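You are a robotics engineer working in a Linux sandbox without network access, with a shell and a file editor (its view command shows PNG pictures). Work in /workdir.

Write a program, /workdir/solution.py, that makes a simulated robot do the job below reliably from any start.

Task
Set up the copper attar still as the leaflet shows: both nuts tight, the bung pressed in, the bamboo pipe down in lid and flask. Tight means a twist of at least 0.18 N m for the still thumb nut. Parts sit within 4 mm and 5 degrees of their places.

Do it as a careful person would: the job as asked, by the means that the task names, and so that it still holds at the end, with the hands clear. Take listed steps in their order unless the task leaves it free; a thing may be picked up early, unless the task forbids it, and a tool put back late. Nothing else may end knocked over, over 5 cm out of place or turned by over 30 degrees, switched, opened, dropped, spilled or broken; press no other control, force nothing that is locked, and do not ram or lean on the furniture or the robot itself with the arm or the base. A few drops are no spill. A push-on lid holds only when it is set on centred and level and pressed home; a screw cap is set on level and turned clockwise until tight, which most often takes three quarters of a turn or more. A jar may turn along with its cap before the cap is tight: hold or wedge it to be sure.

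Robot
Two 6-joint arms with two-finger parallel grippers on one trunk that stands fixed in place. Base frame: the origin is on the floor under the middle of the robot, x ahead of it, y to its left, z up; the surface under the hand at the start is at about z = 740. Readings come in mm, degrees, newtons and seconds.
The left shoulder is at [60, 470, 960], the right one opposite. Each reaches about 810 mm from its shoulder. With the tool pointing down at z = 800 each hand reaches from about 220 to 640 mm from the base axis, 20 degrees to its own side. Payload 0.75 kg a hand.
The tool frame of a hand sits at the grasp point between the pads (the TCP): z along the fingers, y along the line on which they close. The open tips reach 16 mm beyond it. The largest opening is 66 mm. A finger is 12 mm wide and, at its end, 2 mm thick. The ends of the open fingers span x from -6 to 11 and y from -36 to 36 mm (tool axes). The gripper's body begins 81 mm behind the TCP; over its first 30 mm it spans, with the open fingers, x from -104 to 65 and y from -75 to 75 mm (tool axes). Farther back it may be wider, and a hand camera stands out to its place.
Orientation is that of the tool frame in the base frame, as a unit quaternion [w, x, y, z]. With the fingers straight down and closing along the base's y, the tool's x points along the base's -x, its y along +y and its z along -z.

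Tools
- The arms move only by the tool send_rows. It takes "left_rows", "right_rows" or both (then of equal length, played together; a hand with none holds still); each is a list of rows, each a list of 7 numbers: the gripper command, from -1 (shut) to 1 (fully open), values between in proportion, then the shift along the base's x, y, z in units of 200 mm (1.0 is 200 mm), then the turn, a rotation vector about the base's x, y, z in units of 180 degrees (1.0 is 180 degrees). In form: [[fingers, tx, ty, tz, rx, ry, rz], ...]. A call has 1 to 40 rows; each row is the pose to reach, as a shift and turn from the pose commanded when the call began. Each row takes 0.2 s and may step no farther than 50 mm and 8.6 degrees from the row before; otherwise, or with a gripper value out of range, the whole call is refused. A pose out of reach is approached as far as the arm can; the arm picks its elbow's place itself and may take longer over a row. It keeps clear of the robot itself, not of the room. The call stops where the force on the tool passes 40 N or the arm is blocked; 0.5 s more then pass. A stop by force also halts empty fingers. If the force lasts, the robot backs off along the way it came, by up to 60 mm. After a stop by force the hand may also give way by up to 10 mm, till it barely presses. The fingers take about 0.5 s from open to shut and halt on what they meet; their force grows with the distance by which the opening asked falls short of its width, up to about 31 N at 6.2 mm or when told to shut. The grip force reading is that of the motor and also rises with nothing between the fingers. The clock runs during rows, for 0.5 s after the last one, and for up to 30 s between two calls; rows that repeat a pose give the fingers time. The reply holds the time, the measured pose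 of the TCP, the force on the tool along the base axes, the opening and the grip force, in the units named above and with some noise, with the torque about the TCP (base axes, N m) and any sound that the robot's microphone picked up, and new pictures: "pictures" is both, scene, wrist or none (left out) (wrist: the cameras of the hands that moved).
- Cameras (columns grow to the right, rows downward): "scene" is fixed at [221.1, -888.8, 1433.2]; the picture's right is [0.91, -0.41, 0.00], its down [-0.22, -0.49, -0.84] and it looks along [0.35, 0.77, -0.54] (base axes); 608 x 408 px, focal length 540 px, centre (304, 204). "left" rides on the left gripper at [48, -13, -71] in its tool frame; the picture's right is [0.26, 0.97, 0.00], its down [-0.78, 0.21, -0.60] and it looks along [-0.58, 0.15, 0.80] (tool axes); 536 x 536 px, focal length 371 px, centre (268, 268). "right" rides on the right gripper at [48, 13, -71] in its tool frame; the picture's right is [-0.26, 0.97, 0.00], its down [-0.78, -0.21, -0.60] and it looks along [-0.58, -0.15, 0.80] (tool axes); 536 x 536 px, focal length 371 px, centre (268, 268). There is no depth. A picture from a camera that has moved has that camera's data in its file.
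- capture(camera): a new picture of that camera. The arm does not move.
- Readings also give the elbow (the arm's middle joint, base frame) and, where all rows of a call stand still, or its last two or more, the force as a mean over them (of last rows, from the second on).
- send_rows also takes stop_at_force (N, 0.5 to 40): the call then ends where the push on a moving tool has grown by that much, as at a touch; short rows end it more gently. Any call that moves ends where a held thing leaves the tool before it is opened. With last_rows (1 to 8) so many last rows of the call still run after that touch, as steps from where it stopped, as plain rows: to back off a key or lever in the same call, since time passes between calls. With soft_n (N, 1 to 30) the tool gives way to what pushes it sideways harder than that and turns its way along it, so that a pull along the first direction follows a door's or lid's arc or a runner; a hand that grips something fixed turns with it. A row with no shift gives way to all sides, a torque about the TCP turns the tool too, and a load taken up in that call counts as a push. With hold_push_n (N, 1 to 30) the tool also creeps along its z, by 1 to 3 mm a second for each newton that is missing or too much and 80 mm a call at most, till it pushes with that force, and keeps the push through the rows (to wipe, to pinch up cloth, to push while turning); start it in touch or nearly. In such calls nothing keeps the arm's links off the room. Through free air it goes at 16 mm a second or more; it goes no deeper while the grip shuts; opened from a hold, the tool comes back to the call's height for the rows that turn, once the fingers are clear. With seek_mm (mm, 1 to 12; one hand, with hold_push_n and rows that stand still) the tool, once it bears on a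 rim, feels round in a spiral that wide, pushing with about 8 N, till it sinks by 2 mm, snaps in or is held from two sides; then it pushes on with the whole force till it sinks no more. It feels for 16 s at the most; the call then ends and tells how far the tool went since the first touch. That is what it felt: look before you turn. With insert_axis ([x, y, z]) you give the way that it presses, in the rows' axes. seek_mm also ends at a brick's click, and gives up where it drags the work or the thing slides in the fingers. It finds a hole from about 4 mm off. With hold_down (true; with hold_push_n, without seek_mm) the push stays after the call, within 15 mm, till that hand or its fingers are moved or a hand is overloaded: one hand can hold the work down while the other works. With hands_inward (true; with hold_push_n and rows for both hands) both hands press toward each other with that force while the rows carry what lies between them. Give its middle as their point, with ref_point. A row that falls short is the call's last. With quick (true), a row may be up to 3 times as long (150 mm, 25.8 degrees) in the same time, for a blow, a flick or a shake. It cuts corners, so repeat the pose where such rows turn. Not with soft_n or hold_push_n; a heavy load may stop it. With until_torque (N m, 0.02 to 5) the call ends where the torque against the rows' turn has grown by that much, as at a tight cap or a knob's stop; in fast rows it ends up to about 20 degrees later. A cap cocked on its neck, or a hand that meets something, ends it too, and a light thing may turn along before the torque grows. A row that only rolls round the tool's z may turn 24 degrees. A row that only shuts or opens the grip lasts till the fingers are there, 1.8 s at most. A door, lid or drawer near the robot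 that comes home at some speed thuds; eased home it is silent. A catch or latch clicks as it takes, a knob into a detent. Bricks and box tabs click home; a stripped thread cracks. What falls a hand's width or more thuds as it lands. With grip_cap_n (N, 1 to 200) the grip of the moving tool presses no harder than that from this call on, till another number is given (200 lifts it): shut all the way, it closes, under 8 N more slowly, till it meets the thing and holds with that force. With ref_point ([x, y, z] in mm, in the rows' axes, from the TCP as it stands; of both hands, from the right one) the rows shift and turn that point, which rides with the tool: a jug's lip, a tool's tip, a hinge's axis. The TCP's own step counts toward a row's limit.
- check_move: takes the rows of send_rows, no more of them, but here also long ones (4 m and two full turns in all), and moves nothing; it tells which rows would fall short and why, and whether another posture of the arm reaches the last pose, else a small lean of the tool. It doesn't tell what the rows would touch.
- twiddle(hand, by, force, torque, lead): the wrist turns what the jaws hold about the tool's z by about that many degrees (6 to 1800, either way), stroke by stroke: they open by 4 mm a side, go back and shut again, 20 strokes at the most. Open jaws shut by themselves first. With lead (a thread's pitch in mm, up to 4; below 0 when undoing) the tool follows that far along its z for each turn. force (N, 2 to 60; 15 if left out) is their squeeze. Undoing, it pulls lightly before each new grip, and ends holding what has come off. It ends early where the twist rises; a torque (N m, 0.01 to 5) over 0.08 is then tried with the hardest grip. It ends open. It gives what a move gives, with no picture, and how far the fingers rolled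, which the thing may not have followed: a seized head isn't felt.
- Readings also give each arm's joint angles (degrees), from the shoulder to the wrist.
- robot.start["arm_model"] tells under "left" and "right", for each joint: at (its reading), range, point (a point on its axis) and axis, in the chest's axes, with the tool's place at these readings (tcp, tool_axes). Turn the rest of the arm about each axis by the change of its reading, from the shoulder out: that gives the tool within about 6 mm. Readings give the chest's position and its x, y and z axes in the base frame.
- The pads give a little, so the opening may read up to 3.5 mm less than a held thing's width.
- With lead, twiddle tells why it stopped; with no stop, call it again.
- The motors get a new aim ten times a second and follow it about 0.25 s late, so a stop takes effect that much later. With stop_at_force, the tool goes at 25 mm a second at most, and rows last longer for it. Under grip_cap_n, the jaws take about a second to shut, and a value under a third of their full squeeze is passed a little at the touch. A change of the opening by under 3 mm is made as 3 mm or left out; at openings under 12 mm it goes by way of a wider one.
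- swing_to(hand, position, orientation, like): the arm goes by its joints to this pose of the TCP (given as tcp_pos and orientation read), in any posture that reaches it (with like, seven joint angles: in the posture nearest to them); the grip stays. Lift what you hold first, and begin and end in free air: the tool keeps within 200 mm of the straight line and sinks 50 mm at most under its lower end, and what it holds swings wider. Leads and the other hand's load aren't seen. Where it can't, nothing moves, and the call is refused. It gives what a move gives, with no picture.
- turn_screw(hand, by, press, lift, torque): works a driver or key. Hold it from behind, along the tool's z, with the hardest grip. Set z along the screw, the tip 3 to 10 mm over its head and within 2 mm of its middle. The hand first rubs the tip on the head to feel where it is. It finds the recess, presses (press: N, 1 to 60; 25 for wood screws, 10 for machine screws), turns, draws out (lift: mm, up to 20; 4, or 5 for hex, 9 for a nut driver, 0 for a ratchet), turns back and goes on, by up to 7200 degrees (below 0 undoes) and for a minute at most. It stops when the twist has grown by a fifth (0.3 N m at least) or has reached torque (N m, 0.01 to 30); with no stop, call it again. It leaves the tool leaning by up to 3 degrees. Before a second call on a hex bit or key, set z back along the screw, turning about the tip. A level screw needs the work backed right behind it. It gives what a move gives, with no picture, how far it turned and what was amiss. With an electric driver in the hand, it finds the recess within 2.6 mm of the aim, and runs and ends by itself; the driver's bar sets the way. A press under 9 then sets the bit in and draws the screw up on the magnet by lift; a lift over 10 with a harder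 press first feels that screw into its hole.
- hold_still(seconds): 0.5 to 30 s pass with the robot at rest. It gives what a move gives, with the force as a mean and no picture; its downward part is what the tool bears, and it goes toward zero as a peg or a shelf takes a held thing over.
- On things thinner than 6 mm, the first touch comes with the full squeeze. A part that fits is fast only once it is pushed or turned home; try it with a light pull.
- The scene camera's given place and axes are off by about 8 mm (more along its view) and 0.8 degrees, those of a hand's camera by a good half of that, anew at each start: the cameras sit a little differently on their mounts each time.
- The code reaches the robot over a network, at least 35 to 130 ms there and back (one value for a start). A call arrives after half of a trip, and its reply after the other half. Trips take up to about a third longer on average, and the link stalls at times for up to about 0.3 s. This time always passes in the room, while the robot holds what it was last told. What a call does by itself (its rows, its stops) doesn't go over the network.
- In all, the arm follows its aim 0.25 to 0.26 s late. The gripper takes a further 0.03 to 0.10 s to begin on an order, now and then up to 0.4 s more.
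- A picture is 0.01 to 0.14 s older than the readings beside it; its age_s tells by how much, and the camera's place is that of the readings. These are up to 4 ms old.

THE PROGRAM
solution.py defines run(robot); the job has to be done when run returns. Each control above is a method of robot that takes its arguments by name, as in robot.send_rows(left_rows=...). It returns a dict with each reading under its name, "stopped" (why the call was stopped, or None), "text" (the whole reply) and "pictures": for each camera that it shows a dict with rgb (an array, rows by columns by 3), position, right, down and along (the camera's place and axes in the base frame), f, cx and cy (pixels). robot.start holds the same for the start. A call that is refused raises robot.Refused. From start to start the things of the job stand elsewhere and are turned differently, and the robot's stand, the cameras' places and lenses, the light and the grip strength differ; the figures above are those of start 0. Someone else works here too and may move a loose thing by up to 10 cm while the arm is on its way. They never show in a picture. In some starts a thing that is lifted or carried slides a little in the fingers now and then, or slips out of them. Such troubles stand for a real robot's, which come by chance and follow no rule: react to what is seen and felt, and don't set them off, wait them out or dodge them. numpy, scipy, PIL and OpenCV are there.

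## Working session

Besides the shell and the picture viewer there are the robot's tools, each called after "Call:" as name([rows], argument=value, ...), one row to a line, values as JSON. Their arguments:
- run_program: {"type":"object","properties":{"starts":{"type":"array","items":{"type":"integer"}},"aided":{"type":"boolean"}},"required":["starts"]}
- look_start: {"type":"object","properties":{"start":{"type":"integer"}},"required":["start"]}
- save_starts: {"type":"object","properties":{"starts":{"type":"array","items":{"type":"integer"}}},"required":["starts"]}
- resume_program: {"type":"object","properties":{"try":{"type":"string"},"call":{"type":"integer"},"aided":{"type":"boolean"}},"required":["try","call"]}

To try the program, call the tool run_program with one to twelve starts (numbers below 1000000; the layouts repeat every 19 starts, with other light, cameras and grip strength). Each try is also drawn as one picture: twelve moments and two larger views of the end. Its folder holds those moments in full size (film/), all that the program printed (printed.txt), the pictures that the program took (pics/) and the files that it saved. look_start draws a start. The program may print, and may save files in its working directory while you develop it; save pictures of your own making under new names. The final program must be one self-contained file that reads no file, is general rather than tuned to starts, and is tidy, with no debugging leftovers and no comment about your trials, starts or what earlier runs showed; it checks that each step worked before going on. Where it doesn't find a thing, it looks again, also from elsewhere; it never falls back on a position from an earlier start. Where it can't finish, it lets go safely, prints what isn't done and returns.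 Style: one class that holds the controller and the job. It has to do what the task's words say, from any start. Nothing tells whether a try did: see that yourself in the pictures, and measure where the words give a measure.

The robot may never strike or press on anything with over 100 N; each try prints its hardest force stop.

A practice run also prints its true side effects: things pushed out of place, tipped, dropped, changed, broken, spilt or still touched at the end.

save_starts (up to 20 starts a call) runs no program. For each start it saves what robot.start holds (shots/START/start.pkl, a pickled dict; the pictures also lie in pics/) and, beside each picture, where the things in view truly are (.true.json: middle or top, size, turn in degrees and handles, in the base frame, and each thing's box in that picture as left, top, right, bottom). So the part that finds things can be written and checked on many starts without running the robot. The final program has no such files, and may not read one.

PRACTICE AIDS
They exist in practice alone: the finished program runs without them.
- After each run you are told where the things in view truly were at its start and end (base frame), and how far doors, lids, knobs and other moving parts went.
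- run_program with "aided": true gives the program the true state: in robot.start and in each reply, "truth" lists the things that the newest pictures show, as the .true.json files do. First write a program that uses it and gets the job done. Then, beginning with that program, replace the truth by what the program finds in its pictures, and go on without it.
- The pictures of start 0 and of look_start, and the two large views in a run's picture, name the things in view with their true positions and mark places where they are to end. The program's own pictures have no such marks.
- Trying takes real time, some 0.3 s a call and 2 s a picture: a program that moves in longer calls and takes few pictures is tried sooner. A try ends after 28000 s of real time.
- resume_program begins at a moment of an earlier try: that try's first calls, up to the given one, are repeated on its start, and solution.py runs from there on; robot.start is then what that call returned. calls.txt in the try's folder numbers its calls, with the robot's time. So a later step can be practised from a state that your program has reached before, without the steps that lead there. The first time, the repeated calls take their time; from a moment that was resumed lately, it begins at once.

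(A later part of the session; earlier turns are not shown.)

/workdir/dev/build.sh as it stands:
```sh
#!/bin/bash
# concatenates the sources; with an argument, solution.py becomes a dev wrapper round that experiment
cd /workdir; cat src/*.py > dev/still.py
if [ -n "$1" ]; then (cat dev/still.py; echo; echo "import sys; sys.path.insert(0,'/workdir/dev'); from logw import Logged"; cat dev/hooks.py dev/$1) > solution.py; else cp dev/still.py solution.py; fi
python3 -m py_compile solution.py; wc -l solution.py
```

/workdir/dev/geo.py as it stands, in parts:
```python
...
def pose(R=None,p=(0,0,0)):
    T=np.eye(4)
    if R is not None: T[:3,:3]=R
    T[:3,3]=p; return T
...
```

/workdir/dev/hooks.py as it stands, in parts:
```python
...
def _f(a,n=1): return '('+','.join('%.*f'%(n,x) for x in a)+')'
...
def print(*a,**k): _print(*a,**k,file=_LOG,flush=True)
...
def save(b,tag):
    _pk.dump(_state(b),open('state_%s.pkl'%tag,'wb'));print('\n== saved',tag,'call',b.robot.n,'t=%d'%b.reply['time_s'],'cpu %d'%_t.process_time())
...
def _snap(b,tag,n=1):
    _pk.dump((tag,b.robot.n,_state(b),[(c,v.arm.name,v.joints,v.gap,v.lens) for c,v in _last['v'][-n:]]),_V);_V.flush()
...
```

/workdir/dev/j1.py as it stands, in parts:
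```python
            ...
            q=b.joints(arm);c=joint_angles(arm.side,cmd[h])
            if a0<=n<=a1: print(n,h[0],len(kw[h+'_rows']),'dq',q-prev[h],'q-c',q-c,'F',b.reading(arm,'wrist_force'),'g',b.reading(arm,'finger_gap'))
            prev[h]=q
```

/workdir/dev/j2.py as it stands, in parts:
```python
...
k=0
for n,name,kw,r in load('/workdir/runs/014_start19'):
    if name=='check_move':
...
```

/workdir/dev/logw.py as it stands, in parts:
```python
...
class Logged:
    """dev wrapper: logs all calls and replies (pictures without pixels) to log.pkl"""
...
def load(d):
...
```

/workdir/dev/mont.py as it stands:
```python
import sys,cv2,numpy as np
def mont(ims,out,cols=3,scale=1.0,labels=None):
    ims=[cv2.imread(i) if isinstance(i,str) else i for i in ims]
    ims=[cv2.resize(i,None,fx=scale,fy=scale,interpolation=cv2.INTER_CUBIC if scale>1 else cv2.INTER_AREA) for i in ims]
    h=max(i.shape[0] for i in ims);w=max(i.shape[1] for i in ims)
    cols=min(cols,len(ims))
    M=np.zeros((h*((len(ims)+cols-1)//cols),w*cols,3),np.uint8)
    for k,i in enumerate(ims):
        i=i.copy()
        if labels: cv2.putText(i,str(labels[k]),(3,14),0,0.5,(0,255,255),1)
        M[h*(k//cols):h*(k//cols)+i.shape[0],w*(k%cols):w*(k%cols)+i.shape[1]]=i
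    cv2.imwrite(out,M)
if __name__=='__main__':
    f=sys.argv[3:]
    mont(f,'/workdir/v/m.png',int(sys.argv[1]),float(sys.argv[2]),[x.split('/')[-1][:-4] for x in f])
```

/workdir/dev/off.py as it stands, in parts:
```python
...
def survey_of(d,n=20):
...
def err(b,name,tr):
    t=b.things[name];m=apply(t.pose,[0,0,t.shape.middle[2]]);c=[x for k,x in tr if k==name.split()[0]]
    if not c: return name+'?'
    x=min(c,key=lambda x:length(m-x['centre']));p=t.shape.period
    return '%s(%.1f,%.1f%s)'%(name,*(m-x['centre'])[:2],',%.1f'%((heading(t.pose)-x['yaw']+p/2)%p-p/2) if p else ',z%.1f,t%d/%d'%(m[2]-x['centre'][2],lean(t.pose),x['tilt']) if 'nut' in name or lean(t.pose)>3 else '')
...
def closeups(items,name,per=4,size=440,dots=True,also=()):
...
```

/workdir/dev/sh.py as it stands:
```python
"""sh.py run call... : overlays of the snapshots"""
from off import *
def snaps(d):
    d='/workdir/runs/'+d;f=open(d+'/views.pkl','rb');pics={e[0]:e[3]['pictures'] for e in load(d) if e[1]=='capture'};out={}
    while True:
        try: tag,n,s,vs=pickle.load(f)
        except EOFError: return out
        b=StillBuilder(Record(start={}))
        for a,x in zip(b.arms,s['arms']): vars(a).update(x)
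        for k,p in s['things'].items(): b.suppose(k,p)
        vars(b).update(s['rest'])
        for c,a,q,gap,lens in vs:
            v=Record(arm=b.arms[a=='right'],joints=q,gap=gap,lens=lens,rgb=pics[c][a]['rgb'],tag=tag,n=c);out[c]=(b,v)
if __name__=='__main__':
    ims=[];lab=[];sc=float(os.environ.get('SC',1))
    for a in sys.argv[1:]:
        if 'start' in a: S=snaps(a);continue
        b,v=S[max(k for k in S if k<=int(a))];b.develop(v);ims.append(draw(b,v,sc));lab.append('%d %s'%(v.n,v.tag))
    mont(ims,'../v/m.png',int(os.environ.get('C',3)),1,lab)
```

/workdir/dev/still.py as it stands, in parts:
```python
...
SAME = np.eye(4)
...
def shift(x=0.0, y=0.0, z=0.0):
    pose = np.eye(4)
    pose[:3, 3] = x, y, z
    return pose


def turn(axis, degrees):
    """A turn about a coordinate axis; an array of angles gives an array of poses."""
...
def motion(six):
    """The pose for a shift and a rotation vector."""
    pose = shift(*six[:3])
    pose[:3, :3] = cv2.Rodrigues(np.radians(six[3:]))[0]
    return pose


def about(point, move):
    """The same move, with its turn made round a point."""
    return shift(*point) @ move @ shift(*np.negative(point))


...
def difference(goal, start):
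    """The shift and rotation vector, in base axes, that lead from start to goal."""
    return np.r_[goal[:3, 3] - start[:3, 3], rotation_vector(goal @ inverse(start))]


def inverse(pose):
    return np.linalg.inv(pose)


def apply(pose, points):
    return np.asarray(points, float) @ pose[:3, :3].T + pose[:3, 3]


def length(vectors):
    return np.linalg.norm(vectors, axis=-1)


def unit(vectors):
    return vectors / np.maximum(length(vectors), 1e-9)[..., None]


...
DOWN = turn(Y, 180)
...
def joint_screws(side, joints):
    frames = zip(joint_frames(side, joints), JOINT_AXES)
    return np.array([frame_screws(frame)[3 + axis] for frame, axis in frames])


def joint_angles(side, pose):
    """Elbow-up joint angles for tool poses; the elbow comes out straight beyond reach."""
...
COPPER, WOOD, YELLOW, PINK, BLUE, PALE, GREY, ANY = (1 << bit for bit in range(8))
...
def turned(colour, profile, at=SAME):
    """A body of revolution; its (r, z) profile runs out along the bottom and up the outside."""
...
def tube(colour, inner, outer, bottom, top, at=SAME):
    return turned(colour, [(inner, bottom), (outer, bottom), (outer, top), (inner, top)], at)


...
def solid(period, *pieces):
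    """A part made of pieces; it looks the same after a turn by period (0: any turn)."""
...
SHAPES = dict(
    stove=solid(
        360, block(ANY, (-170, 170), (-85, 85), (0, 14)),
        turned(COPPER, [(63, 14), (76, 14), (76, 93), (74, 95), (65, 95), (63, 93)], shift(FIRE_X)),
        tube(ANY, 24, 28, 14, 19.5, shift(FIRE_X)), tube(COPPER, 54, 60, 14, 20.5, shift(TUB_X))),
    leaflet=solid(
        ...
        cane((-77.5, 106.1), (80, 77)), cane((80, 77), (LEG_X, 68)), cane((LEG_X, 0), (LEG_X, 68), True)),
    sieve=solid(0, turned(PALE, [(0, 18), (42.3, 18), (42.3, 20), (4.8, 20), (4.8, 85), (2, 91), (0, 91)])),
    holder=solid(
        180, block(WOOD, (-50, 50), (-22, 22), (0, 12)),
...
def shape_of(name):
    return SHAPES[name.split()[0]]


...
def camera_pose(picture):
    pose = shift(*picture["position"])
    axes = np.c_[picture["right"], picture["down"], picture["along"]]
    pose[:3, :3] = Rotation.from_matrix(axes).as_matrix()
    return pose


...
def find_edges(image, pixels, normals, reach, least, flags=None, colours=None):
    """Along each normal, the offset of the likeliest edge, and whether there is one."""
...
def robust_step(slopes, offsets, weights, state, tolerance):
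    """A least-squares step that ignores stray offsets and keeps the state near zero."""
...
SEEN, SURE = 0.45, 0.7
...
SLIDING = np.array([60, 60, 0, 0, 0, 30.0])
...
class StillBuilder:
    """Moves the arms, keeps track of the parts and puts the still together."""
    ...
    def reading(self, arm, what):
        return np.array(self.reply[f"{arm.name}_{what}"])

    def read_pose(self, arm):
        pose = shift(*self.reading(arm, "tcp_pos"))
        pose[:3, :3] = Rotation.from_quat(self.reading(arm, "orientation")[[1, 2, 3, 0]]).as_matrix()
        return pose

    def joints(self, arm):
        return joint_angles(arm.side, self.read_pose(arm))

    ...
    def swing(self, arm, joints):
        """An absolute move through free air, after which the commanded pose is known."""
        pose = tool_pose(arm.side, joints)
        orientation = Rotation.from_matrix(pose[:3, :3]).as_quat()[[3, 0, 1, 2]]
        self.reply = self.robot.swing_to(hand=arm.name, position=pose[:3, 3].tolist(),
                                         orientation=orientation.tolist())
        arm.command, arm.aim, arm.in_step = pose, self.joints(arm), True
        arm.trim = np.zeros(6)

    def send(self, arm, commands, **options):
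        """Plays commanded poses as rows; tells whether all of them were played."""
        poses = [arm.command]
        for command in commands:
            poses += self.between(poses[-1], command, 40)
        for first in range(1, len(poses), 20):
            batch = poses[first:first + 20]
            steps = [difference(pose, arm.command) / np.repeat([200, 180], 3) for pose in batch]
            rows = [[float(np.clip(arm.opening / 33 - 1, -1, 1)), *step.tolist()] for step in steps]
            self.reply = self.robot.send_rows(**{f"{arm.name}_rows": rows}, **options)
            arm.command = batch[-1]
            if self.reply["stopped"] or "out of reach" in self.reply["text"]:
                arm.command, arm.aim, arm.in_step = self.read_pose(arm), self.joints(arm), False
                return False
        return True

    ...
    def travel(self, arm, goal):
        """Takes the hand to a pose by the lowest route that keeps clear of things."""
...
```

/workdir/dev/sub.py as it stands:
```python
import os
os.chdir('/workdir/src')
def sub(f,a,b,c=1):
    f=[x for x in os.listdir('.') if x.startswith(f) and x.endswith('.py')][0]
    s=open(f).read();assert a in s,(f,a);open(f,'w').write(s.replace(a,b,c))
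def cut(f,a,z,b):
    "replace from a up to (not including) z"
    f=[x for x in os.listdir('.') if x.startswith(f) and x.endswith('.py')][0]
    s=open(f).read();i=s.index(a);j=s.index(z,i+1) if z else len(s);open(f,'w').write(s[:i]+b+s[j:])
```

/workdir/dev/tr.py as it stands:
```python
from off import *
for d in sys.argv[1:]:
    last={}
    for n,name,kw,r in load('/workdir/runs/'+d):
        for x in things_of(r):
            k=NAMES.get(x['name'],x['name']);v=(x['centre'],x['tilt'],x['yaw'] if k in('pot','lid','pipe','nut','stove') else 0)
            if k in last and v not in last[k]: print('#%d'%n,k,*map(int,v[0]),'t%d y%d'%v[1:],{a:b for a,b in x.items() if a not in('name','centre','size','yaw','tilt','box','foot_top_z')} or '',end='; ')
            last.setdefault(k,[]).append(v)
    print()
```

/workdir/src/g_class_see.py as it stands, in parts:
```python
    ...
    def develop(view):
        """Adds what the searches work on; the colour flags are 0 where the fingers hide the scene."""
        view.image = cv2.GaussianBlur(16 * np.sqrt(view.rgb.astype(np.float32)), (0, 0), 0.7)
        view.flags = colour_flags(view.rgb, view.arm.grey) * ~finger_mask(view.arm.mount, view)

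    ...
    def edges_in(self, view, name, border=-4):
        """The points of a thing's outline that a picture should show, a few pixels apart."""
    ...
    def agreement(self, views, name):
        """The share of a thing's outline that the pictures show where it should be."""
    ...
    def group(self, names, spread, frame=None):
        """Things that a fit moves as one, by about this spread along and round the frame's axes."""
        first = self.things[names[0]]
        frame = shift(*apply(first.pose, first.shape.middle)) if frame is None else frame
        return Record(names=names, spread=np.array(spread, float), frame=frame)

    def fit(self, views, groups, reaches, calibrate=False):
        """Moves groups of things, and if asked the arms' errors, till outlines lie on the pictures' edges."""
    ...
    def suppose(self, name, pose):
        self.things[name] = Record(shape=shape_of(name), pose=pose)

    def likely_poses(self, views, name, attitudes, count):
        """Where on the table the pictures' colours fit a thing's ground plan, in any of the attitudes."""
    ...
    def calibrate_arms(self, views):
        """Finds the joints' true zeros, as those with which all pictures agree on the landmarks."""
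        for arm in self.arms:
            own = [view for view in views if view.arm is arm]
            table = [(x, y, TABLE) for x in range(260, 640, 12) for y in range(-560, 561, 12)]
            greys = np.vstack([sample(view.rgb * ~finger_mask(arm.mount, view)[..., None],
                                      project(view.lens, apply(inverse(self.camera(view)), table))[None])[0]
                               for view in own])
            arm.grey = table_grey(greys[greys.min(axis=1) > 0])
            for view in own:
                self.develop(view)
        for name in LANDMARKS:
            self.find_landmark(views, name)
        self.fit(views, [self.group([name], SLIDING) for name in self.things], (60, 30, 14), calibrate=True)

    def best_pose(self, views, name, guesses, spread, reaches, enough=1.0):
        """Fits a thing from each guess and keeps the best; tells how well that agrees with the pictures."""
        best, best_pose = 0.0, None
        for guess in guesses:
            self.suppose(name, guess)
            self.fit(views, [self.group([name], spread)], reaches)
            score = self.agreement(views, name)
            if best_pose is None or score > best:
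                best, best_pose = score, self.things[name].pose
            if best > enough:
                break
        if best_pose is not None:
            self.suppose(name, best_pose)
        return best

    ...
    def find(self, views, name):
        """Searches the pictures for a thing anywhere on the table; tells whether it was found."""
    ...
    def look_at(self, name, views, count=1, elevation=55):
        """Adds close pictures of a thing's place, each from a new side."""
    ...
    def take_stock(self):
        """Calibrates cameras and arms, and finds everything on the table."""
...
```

```bash
cd /workdir/dev && export OMP_NUM_THREADS=1 && cat > j3.py <<'E'
from sh import *
np.set_printoptions(suppress=True,linewidth=200,precision=2)
b,V,tr=survey_of('/workdir/runs/014_start19');b.calibrate_arms(V)
P=b.things['pot'].pose;print({n:round(b.agreement(V,n),2) for n in b.things});T=dict(b.things)
b.things={};b.find(V,'stove');b.find(V,'leaflet')
for g in b.likely_poses(V,'pot',[SAME],3): print(difference(g,P),b.best_pose(V,'pot',[g],SLIDING,(8,4)),err(b,'pot',tr))
b.things=T;b.fit(V, [b.group([name], SLIDING) for name in b.things], (8,5), calibrate=True);print({n:round(b.agreement(V,n),2) for n in b.things})
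E
python3 j3.py
```

```text
{'stove': np.float64(0.66), 'lid': np.float64(0.7), 'pot': np.float64(0.57), 'tub': np.float64(0.84), 'flask': np.float64(0.79), 'basket': np.float64(0.81), 'ring': np.float64(0.81)}
[-5.62 -8.06  0.    0.    0.   -7.79] 0.43716433941997856 pot(-5.1,2.6,-2.1)
[-21.62 -52.06   0.     0.     0.   -47.79] 0.24886947426708098 pot(-23.6,-45.2,-44.4)
[ -25.62 -176.06    0.      0.      0.    -82.79] 0.16068277344627332 pot(-30.2,-168.4,-80.3)
{'stove': np.float64(0.87), 'lid': np.float64(0.83), 'pot': np.float64(0.77), 'tub': np.float64(0.88), 'flask': np.float64(0.85), 'basket': np.float64(0.82), 'ring': np.float64(0.87)}
```

```bash
cd /workdir/dev && export OMP_NUM_THREADS=1 && cat > e1.py <<'E'
from sub import *
sub('g_','(60, 30, 14), calibrate=True)','(60, 30, 14, 8, 5), calibrate=True)')
sub('g_','''            self.fit(views, [self.group([name], spread)], reaches)
            score = self.agreement(views, name)
            if best_pose''','''            before, score = -1.0, 0.25
            while score > before + 0.05:
                self.fit(views, [self.group([name], spread)], reaches)
                before, score = score, self.agreement(views, name)
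                if score > SURE:
                    break
            if best_pose''')
sub('b_','sieve=solid(0, turned(PALE, [(0, 18), (42.3, 18), (42.3, 20), (4.8, 20), (4.8, 85), (2, 91), (0, 91)])),','''sieve=solid(
        0, tube(PALE, 0, 42.3, 18, 20), turned(PALE | GREY, [(0, 20), (4.8, 20), (4.8, 85), (2, 91), (0, 91)])),''')
E
python3 e1.py; cat > x_b.py <<'E'
import re
def run(robot):
    b=StillBuilder(Logged(robot));V=b.take_stock();save(b,'stock')
    arm=b.arms[0]
    def probe(P,g):
        rows=[[g]+(difference(p,arm.command)/np.repeat([200,180],3)).tolist() for p in P]
        s=str(b.robot.check_move(left_rows=rows).get('left hand would fall short'));k=re.findall(r'\d+',s)
        return _f(P[int(k[0])-1][[0,2],3],0)+('B' if 'body' in s else '?') if k else 'free'
    for op in (0,66):
        arm.opening=op;b.travel(arm,shift(330,200,950)@DOWN);g=op/33-1
        for x in (100,170): print('top',op,[probe([shift(x,y,950)@DOWN]+[shift(x,y,z)@DOWN for z in range(870,740,-4)],g) for y in (0,120,240)])
        for yaw in (0,-90,-180):
          for tilt in (0,25,-25):
            print('front',op,yaw,tilt,[probe([shift(x,100,z)@turn(Y,-tilt)@turn(Z,yaw)@DOWN for x in [330]+list(range(290,138,-4))],g) for z in (750,770,790,810)])
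    for n in ('burner','sieve','pot','basket','lid','ring','stove','nut 1','bung','tub','flask','pipe'):
        v=b.look_at(n,[],3,15)+b.look_at(n,[],1,70);b.fit(v,[b.group([n],SLIDING)],(4,3));_snap(b,n,4);print(n,'%.2f'%b.agreement(v,n),end=' ')
    save(b,'end')
E
./build.sh x_b.py
```

```text
1372 solution.py
```

Call:
run_program(starts=[0], aided=true)

```text
start 0: the program ran to its end; ended at 535 s after 293 calls; force stops 0; side effects: none; picture: runs/015_start0/film.png
truly, at the start (base frame, mm): clay stove middle [548.0, 5.0, 787.0], turned -93.0 degrees; spirit burner middle [315.0, 437.0, 757.0], turned -21.0 degrees; still pot middle [592.0, 264.0, 800.0], turned -90.0 degrees; steam sieve middle [640.0, 437.0, 785.0], turned 104.0 degrees; petal basket middle [467.0, 431.0, 770.0], turned -102.0 degrees; sealing ring middle [360.0, 85.0, 744.0], turned -90.0 degrees; still lid middle [355.0, 260.0, 766.0], turned -5.0 degrees; cooling tub middle [542.0, -304.0, 772.0], turned -97.0 degrees; receiver flask middle [711.0, -442.0, 802.0], turned -157.0 degrees; bamboo pipe middle [424.0, -362.0, 811.0], turned -87.0 degrees; still thumb nut middle [387.0, -152.0, 748.0], turned 92.0 degrees; still thumb nut middle [366.0, -94.0, 748.0], turned 32.0 degrees; cork bung middle [392.0, -216.0, 752.0], turned -98.0 degrees; nut holder middle [342.0, -46.0, 750.0], turned -105.0 degrees; pipe holder middle [424.0, -362.0, 782.0], turned -87.0 degrees
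truly, at the end (base frame, mm): clay stove middle [548.0, 5.0, 787.0], turned -93.0 degrees; spirit burner middle [313.0, 371.0, 757.0], turned -23.0 degrees; still pot middle [592.0, 264.0, 800.0], turned -90.0 degrees; steam sieve middle [640.0, 437.0, 785.0], turned 104.0 degrees; sealing ring middle [360.0, 85.0, 744.0], turned -90.0 degrees; still lid middle [355.0, 260.0, 766.0], turned -5.0 degrees; cooling tub middle [542.0, -304.0, 772.0], turned -97.0 degrees; receiver flask middle [711.0, -442.0, 802.0], turned -157.0 degrees; bamboo pipe middle [424.0, -362.0, 811.0], turned -87.0 degrees; still thumb nut middle [387.0, -152.0, 748.0], turned 92.0 degrees; still thumb nut middle [366.0, -94.0, 748.0], turned 32.0 degrees; cork bung middle [392.0, -216.0, 752.0], turned -98.0 degrees; pipe holder middle [424.0, -362.0, 782.0], turned -87.0 degrees; nut holder middle [342.0, -46.0, 750.0], turned -105.0 degrees
```

```bash
cd /workdir/dev && cat ../runs/015_start0/dev.txt | tr -d "'"
```

```text
== saved stock call 62 t=114 cpu 36
top 0 [(100,850)B, (100,850)B, (100,850)B]
top 0 [(170,850)B, (170,850)B, (170,850)B]
front 0 0 0 [(238,750)B, (202,770)B, (198,790)B, (190,810)B]
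front 0 0 25 [(266,750)B, (266,770)B, (262,790)B, (206,810)B]
front 0 0 -25 [(186,750)B, (186,770)B, (190,790)B, (190,810)B]
front 0 -90 0 [(250,750)B, (198,770)B, (198,790)B, (190,810)B]
front 0 -90 25 [(282,750)B, (282,770)B, (278,790)B, (210,810)B]
front 0 -90 -25 [(182,750)B, (182,770)B, (182,790)B, (182,810)B]
front 0 -180 0 [(210,750)B, (198,770)B, (198,790)B, (190,810)B]
front 0 -180 25 [(330,750)B, (330,770)B, (290,790)B, (210,810)B]
front 0 -180 -25 [(178,750)B, (182,770)B, (182,790)B, (182,810)B]
top 66 [(100,850)B, (100,850)B, (100,850)B]
top 66 [(170,850)B, (170,850)B, (170,850)B]
front 66 0 0 [(238,750)B, (202,770)B, (198,790)B, (190,810)B]
front 66 0 25 [(266,750)B, (266,770)B, (262,790)B, (206,810)B]
front 66 0 -25 [(186,750)B, (186,770)B, (190,790)B, (190,810)B]
front 66 -90 0 [(250,750)B, (234,770)B, (230,790)B, (226,810)B]
front 66 -90 25 [(282,750)B, (282,770)B, (278,790)B, (250,810)B]
front 66 -90 -25 [(210,750)B, (210,770)B, (210,790)B, (210,810)B]
front 66 -180 0 [(210,750)B, (198,770)B, (198,790)B, (190,810)B]
front 66 -180 25 [(330,750)B, (330,770)B, (290,790)B, (210,810)B]
front 66 -180 -25 [(178,750)B, (182,770)B, (182,790)B, (182,810)B]
burner 0.42 sieve 0.94 pot 0.70 basket 0.78   STOP#119 None ["left hand out of reach, approached as far as the arm can: row 18 (row 18: the arm would meet the robots body; short by 15.0 mm and 0.0 degrees)"]
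lid 0.90   STOP#136 None ["left hand out of reach, approached as far as the arm can: row 10 (row 10: the arm would meet the robots body; short by 10.0 mm and 6.0 degrees)"]
ring 0.70 stove 0.80 nut 1 0.78 bung 0.94 tub 0.89 flask 0.67 pipe 0.74 
== saved end call 209 t=534 cpu 67
```

```bash
cd /workdir/dev && export OMP_NUM_THREADS=1 && cat > cu.py <<'E'
"""cu.py run part... : close-ups of the measuring run"""
from sh import *
S=snaps(sys.argv[1]);ims=[]
for a in sys.argv[2:]:
    it=[(b,v) for b,v in S.values() if v.tag.startswith(a)];b=it[0][0];V=[v for _,v in it];n=V[0].tag
    for v in V: b.develop(v)
    if a=='burner': b.find(V[1:],a);V=V[1:];it=it[1:]
    b.fit(V,[b.group([n],SLIDING)],(4,3,3));print(a,b.agreement(V,n))
    ims+=closeups(it,a,3,580,dots=not os.environ.get('P'))
mont(ims,'../v/m.png',3,1)
E
python3 cu.py 015_start0 pot burner
```

```text
pot 0.7039315617036767Traceback (most recent call last):
  File "/workdir/dev/cu.py", line 8, in <module>
    b.fit(V,[b.group([n],SLIDING)],(4,3,3));print(a,b.agreement(V,n))
             ~~~~~~~^^^^^^^^^^^^^
  File "/workdir/dev/still.py", line 933, in group
    first = self.things[names[0]]
            ~~~~~~~~~~~^^^^^^^^^^
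KeyError: 'burner'
```

View /workdir/v/m.png

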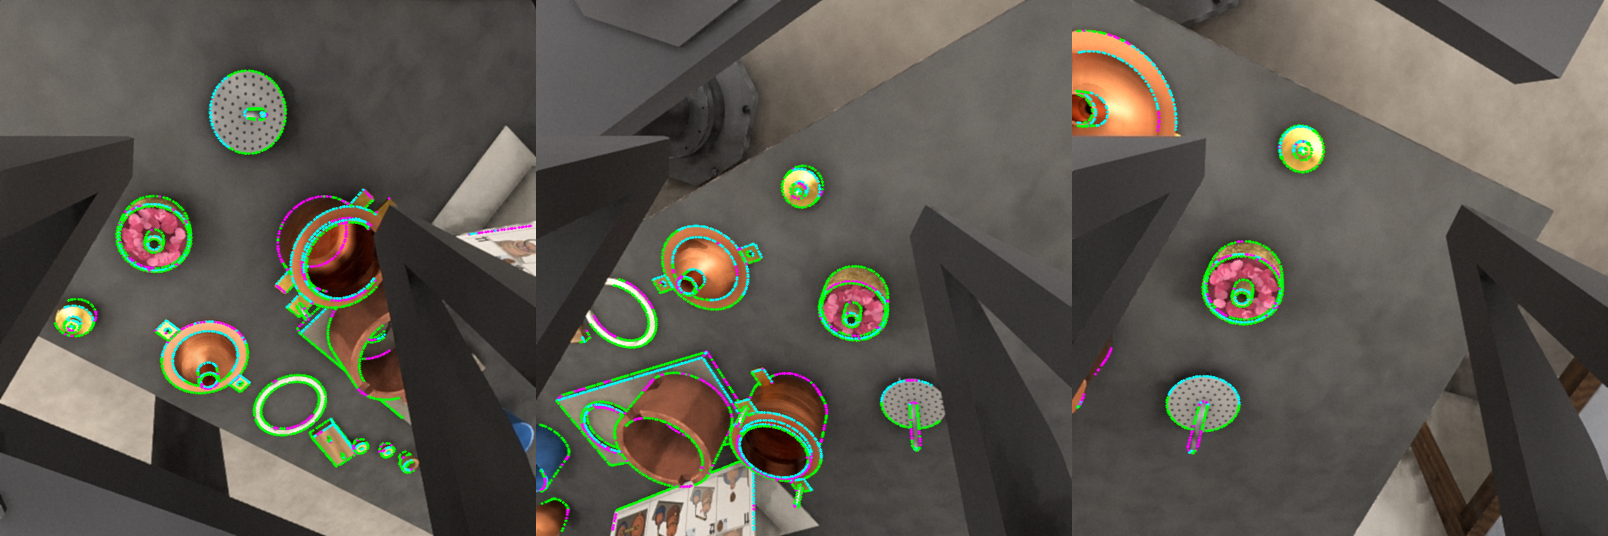

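```bash
cd /workdir/dev && export OMP_NUM_THREADS=1 && python3 tr.py 015_start0; sed -i "s/    if a=='burner':.*/    if a=='burner': it=[x for x in it if b.agreement([x[1]],a)>.5];V=[v for _,v in it];print([v.n for v in V])/" cu.py; python3 cu.py 015_start0 pot burner
```

```text
#0 nut 366 -94 748 t0 y32 ; #72 burner 313 379 757 t0 y0 ; #73 burner 313 371 757 t0 y0 ; 
pot 0.7039315617036767
[68, 70]
burner 0.8236686390532543
```

View /workdir/v/m.png

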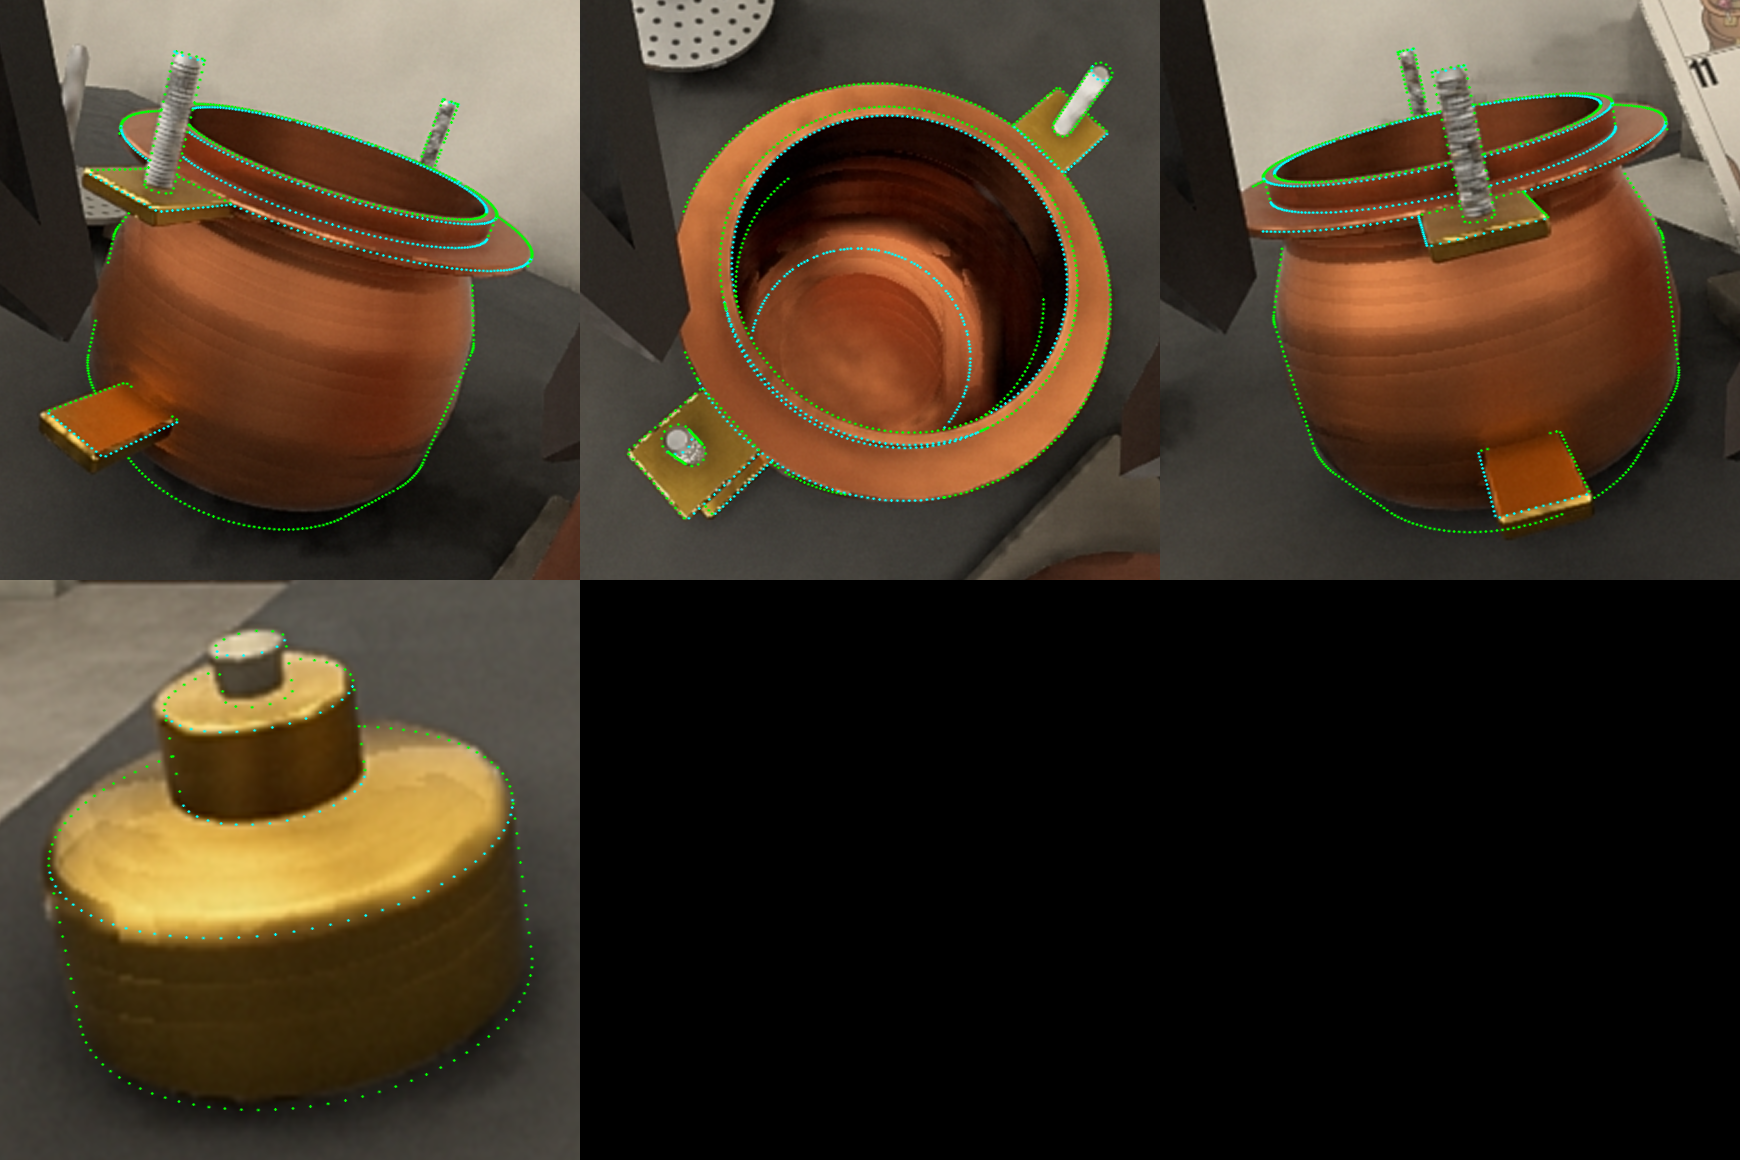

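```bash
cd /workdir/dev && export OMP_NUM_THREADS=1 && sed -i 's/closeups(it,a,3,580/closeups(it,a,int(os.environ.get("N",3)),580/' cu.py; N=2 python3 cu.py 015_start0 lid flask nut pipe sieve
```

```text
lid 0.9032372821060121
flask 0.6665857408756171
nut 0.785796434732605
pipe 0.7355648535564854
sieve 0.9380182862002976
```

View /workdir/v/m.png

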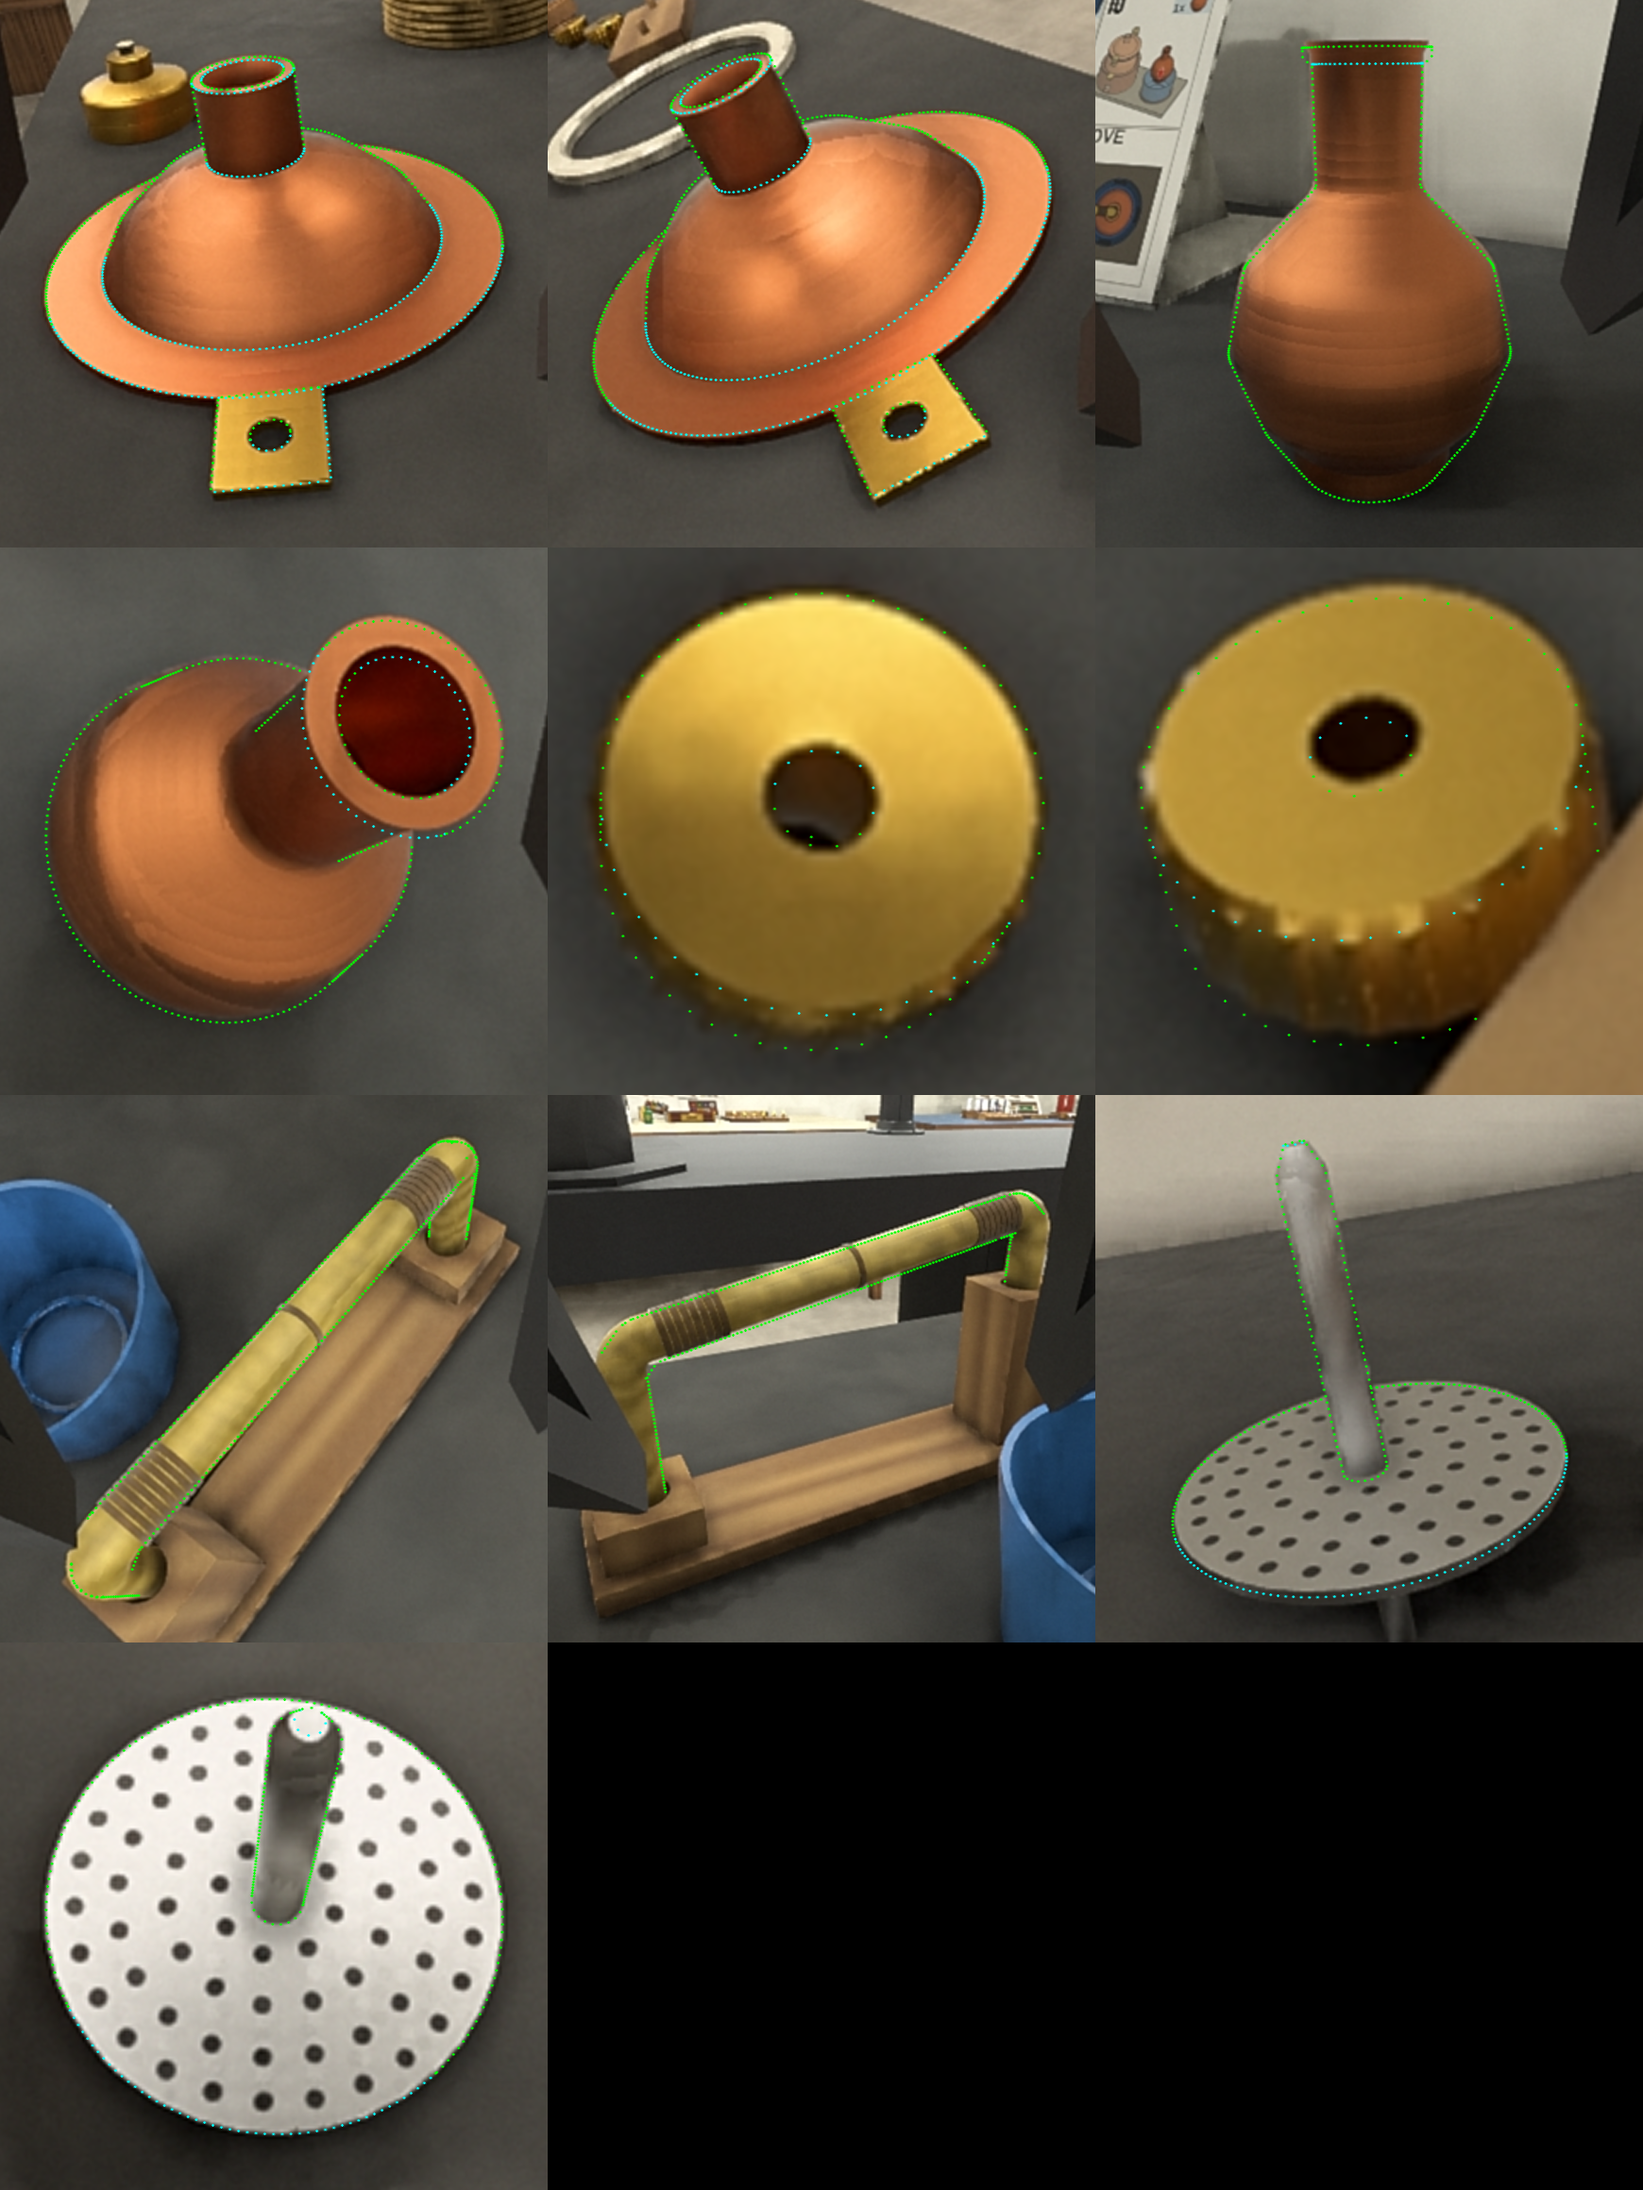

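```bash
cd /workdir/dev && export OMP_NUM_THREADS=1 && cat > pf.py <<'E'
from off import *
np.set_printoptions(suppress=True,linewidth=200,precision=2)
f='/workdir/runs/015_start0/all.pkl'
if not os.path.exists(f):
    b,V,tr=survey_of('/workdir/runs/015_start0',1000);s=pickle.load(open('/workdir/runs/015_start0/state_stock.pkl','rb'))
    for a,x in zip(b.arms,s['arms']): vars(a).update(x)
    for k,p in s['things'].items(): b.suppose(k,p)
    for v in V: b.develop(v)
    b.fit(V,[b.group([n],SLIDING) for n in b.things if n!='burner'],(5,3,3),calibrate=True);b.fit(V[:23],[b.group(['burner'],SLIDING)],(5,3));b.robot=None;pickle.dump((b,V,tr),open(f,'wb'))
    print({k:x['size'] for k,x in tr})
b,V,tr=pickle.load(open(f,'rb'))
INIT=dict(pot=[(0,0),(36,0),(48,9),(55,22),(58.5,38),(58.5,54),(55,70),(48.5,84),(48.5,90),(62,90),(62,93),(49,93),(49,99.6),(46,99.6),(46,82),(55,60),(55,20),(33,3),(0,3)],
 flask=[(0,0),(24,0),(24,10),(35,21),(41,36),(41,50),(36,67),(25,79),(14.6,88),(14.6,121),(17,122),(17,125),(11.1,125),(11.1,88),(0,88)])
def refine(name,k):
    S=shape_of(name);pc=S.pieces[k];prof=[tuple(w[0]) for w in pc.walls]
    if tuple(pc.walls[-1][1])!=prof[0]: prof.append(tuple(pc.walls[-1][1]))
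    prof=np.array(INIT.get(name,prof) if k==0 else prof,float);p0=prof.copy();n=len(prof);views=V[:23] if name=='burner' else V
    for reach in (6,4,3,3):
        pcs=list(S.pieces);pcs[k]=turned(pc.colour,prof,pc.at);S=SHAPES[name.split()[0]]=solid(S.period,*pcs);b.suppose(name,b.things[name].pose)
        b.fit(views,[b.group([name],SLIDING)],(3,));F=b.things[name].pose@pc.at;R=[]
        for v in views:
            s=b.edges_in(v,name)
            if s.count<8 or s.scale.mean()<1.1: continue
            o,ok=find_edges(v.image,s.pixels,s.normals,reach,4)
            L=apply(inverse(F),s.points);rz=np.c_[length(L[:,:2]),L[:,2]];sl=s.slopes@F[:3,:3];g=np.c_[(sl[:,:2]*unit(L[:,:2])).sum(1),sl[:,2]]
            d=np.roll(prof,-1,0)-prof;t=np.clip(((rz[:,None]-prof)*d).sum(2)/(d*d).sum(1),0,1);dist=length(rz[:,None]-prof-t[...,None]*d);j=dist.argmin(1);i=np.arange(len(j));t=t[i,j]
            A=np.zeros((len(j),n,2));A[i,j]=g*(1-t)[:,None];A[i,(j+1)%n]+=g*t[:,None];u=ok&(dist[i,j]<.02);A[:,p0[:,0]==0]=0
            R.append((A.reshape(len(j),-1)[u],o[u],1/(2+.5*s.scale[u]**2)))
        A,o,w=map(np.concatenate,zip(*R));sg=.5
        prof+=sg*robust_step(A*sg,o,w,((prof-p0)/sg).ravel(),max(.6,reach/5)).reshape(-1,2)
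        for i in np.flatnonzero(p0[:,0]==0): prof[i,1]=prof[1 if i==0 else i-1,1]
    info=((A*A).T@w).reshape(-1,2).sum(1)
    print(name,k,'%.2f'%b.agreement(views,name),' '.join('(%.1f,%.1f)%s'%(*p,'' if c>30 else '?') for p,c in zip(prof,info)),flush=True)
for a in sys.argv[1:]:
    n,k=a.split(':');refine(n.replace('_',' '),int(k))
E
python3 pf.py; (python3 pf.py pot:0 pot:1 flask:0 burner:0 burner:1 nut_1:0 nut_2:0 bung:0 ring:0 > /tmp/a.txt &  python3 pf.py lid:0 tub:0 stove:1 stove:2 stove:3 basket:0 basket:1 sieve:0 sieve:1; wait; cat /tmp/a.txt)
```

```text
{'stove': [340.0, 170.0, 95.0], 'burner': [44.0, 44.0, 34.0], 'pot': [124.0, 168.0, 121.0], 'sieve': [84.0, 84.0, 91.0], 'basket': [80.0, 80.0, 60.0], 'ring': [122.0, 122.0, 8.0], 'lid': [124.0, 171.0, 52.0], 'tub': [120.0, 120.0, 64.0], 'flask': [84.0, 84.0, 125.0], 'pipe': [194.0, 16.0, 117.0], 'nut': [26.0, 26.0, 16.0], 'bung': [34.0, 34.0, 24.0], 'holder': [100.0, 44.0, 20.0], 'rack': [220.0, 50.0, 84.0], 'leaflet': [420.0, 193.0, 265.0]}
lid 0 0.87 (10.5,0.0)? (62.0,0.0)? (62.2,2.7) (46.9,2.7) (40.9,12.8) (26.9,24.3) (12.7,28.9) (13.0,51.8) (10.4,51.9)
tub 0 0.88 (0.0,0.3)? (51.3,0.3) (59.8,64.1) (56.8,63.2) (48.0,4.1) (29.8,4.0) (29.9,10.1) (26.3,9.7) (26.9,4.2) (0.0,4.2)?
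stove 1 0.87 (64.1,15.1) (75.8,15.4) (76.0,92.5) (73.7,94.8) (65.2,94.8) (63.4,92.8)
stove 2 0.88 (24.2,13.9) (26.9,14.2) (27.5,19.3) (23.8,19.2)
stove 3 0.89 (54.6,14.7) (59.1,14.7) (59.9,20.5) (53.5,20.7)
basket 0 0.82 (37.6,0.0)? (39.9,1.2) (40.0,41.7) (37.7,41.6)
basket 1 0.82 (6.1,0.0)? (9.6,-0.0)? (9.6,59.6) (6.1,59.7)
sieve 0 0.91 (0.0,18.0)? (42.2,18.0)? (42.2,20.3) (0.0,20.3)?
sieve 1 0.91 (0.0,20.2)? (4.8,20.2) (4.9,85.1) (2.3,90.5) (0.0,90.5)?
pot 0 0.79 (0.0,-0.0)? (36.0,-0.0) (48.6,8.8) (56.8,20.9) (59.4,38.0) (58.3,54.0) (54.3,69.6) (47.9,83.7)? (48.6,90.4) (61.9,90.0)? (61.9,93.2) (48.2,93.4) (48.9,99.4) (46.0,99.7) (45.9,81.8) (55.0,60.0)? (56.0,17.8) (33.0,3.0)? (0.0,3.0)?
pot 1 0.79 (0.0,93.6)? (2.9,93.6) (3.0,120.6) (0.0,120.6)?
flask 0 0.76 (0.0,0.8)? (24.1,0.8) (24.7,9.3) (35.1,21.0) (40.5,36.3) (40.9,49.7) (35.4,66.8) (24.2,78.2) (14.7,87.6) (14.7,120.8) (16.3,122.2) (16.7,125.5) (11.5,125.6) (11.1,88.0)? (0.0,88.0)?
burner 0 0.77 (0.0,0.5)? (21.4,0.5) (21.9,16.6) (8.6,20.7) (8.8,29.4) (0.0,29.4)?
burner 1 0.78 (0.0,29.6)? (2.8,29.6)? (3.2,33.9) (0.0,33.9)?
nut 1 0 0.82 (3.1,0.0)? (6.4,-0.0) (6.2,7.0)? (12.2,6.3) (12.4,16.1) (2.9,16.1)
nut 2 0 0.80 (3.1,0.1)? (6.2,0.1)? (6.2,7.0)? (12.3,6.4) (12.5,16.2) (2.9,16.3)
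bung 0 0.93 (9.0,0.1) (10.8,-0.1) (11.4,12.0)? (17.0,11.6) (17.1,23.8) (10.6,23.8) (8.8,21.2)
ring 0 0.79 (52.8,0.7) (58.7,0.1) (60.6,1.7) (60.9,5.9) (58.9,8.2) (52.3,8.1) (50.4,6.0) (50.6,1.8)
```

```bash
cd /workdir/dev && export OMP_NUM_THREADS=1 && cat > j4.py <<'E'
from off import *
np.set_printoptions(suppress=True,linewidth=200,precision=3)
D=[]
for d in sys.argv[1:]:
  cmd={}
  for n,name,kw,r in load('/workdir/runs/'+d):
    b=StillBuilder(Record(start=r))
    for arm in b.arms:
        h=arm.name
        if name=='swing_to' and kw['hand']==h:
            P=shift(*kw['position']);P[:3,:3]=Rotation.from_quat(np.array(kw['orientation'])[[1,2,3,0]]).as_matrix();cmd[h]=P;last=None
        elif name=='send_rows' and h+'_rows' in kw and h in cmd:
            if r['stopped'] or 'out of reach' in r['text']: del cmd[h];continue
            w=np.array(kw[h+'_rows'][-1][1:])*np.repeat([200,180],3);cmd[h]=about(cmd[h][:3,3],motion(w))@cmd[h]
            q=b.joints(arm);c=joint_angles(arm.side,cmd[h]);F=b.reading(arm,'wrist_force');T=b.reading(arm,'torque')*1000+np.cross(b.reading(arm,'tcp_pos'),F)
            tau=joint_screws(arm.side,q)@np.r_[F,T]*180/np.pi/1000
            if last and last[0]==h and abs(q-last[1]).max()<4: D.append((q-c-last[2],tau-last[3]))
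            last=(h,q,q-c,tau)
  E,T=np.array(D).transpose(1,0,2);D=[]
  print(d,len(E),'Nm/deg',(E*T).sum(0)/(E*E).sum(0),(T*T).sum(0)/(E*T).sum(0),'sd',T.std(0))
E
python3 j4.py 013_start0 013_start11
```

```text
013_start0 113 Nm/deg [ 0.905 -0.737  3.027  0.342  0.331  0.103] [  3.426 -16.415   7.468   2.099  85.647   0.764] sd [0.588 1.441 2.283 0.241 1.534 0.079]
013_start11 115 Nm/deg [ 0.944 -0.118  2.771 -0.012 -0.899  0.016] [ 17.506 -59.04    5.644 -39.852 -18.935   3.357] sd [0.538 1.272 2.109 0.182 1.391 0.052]
```

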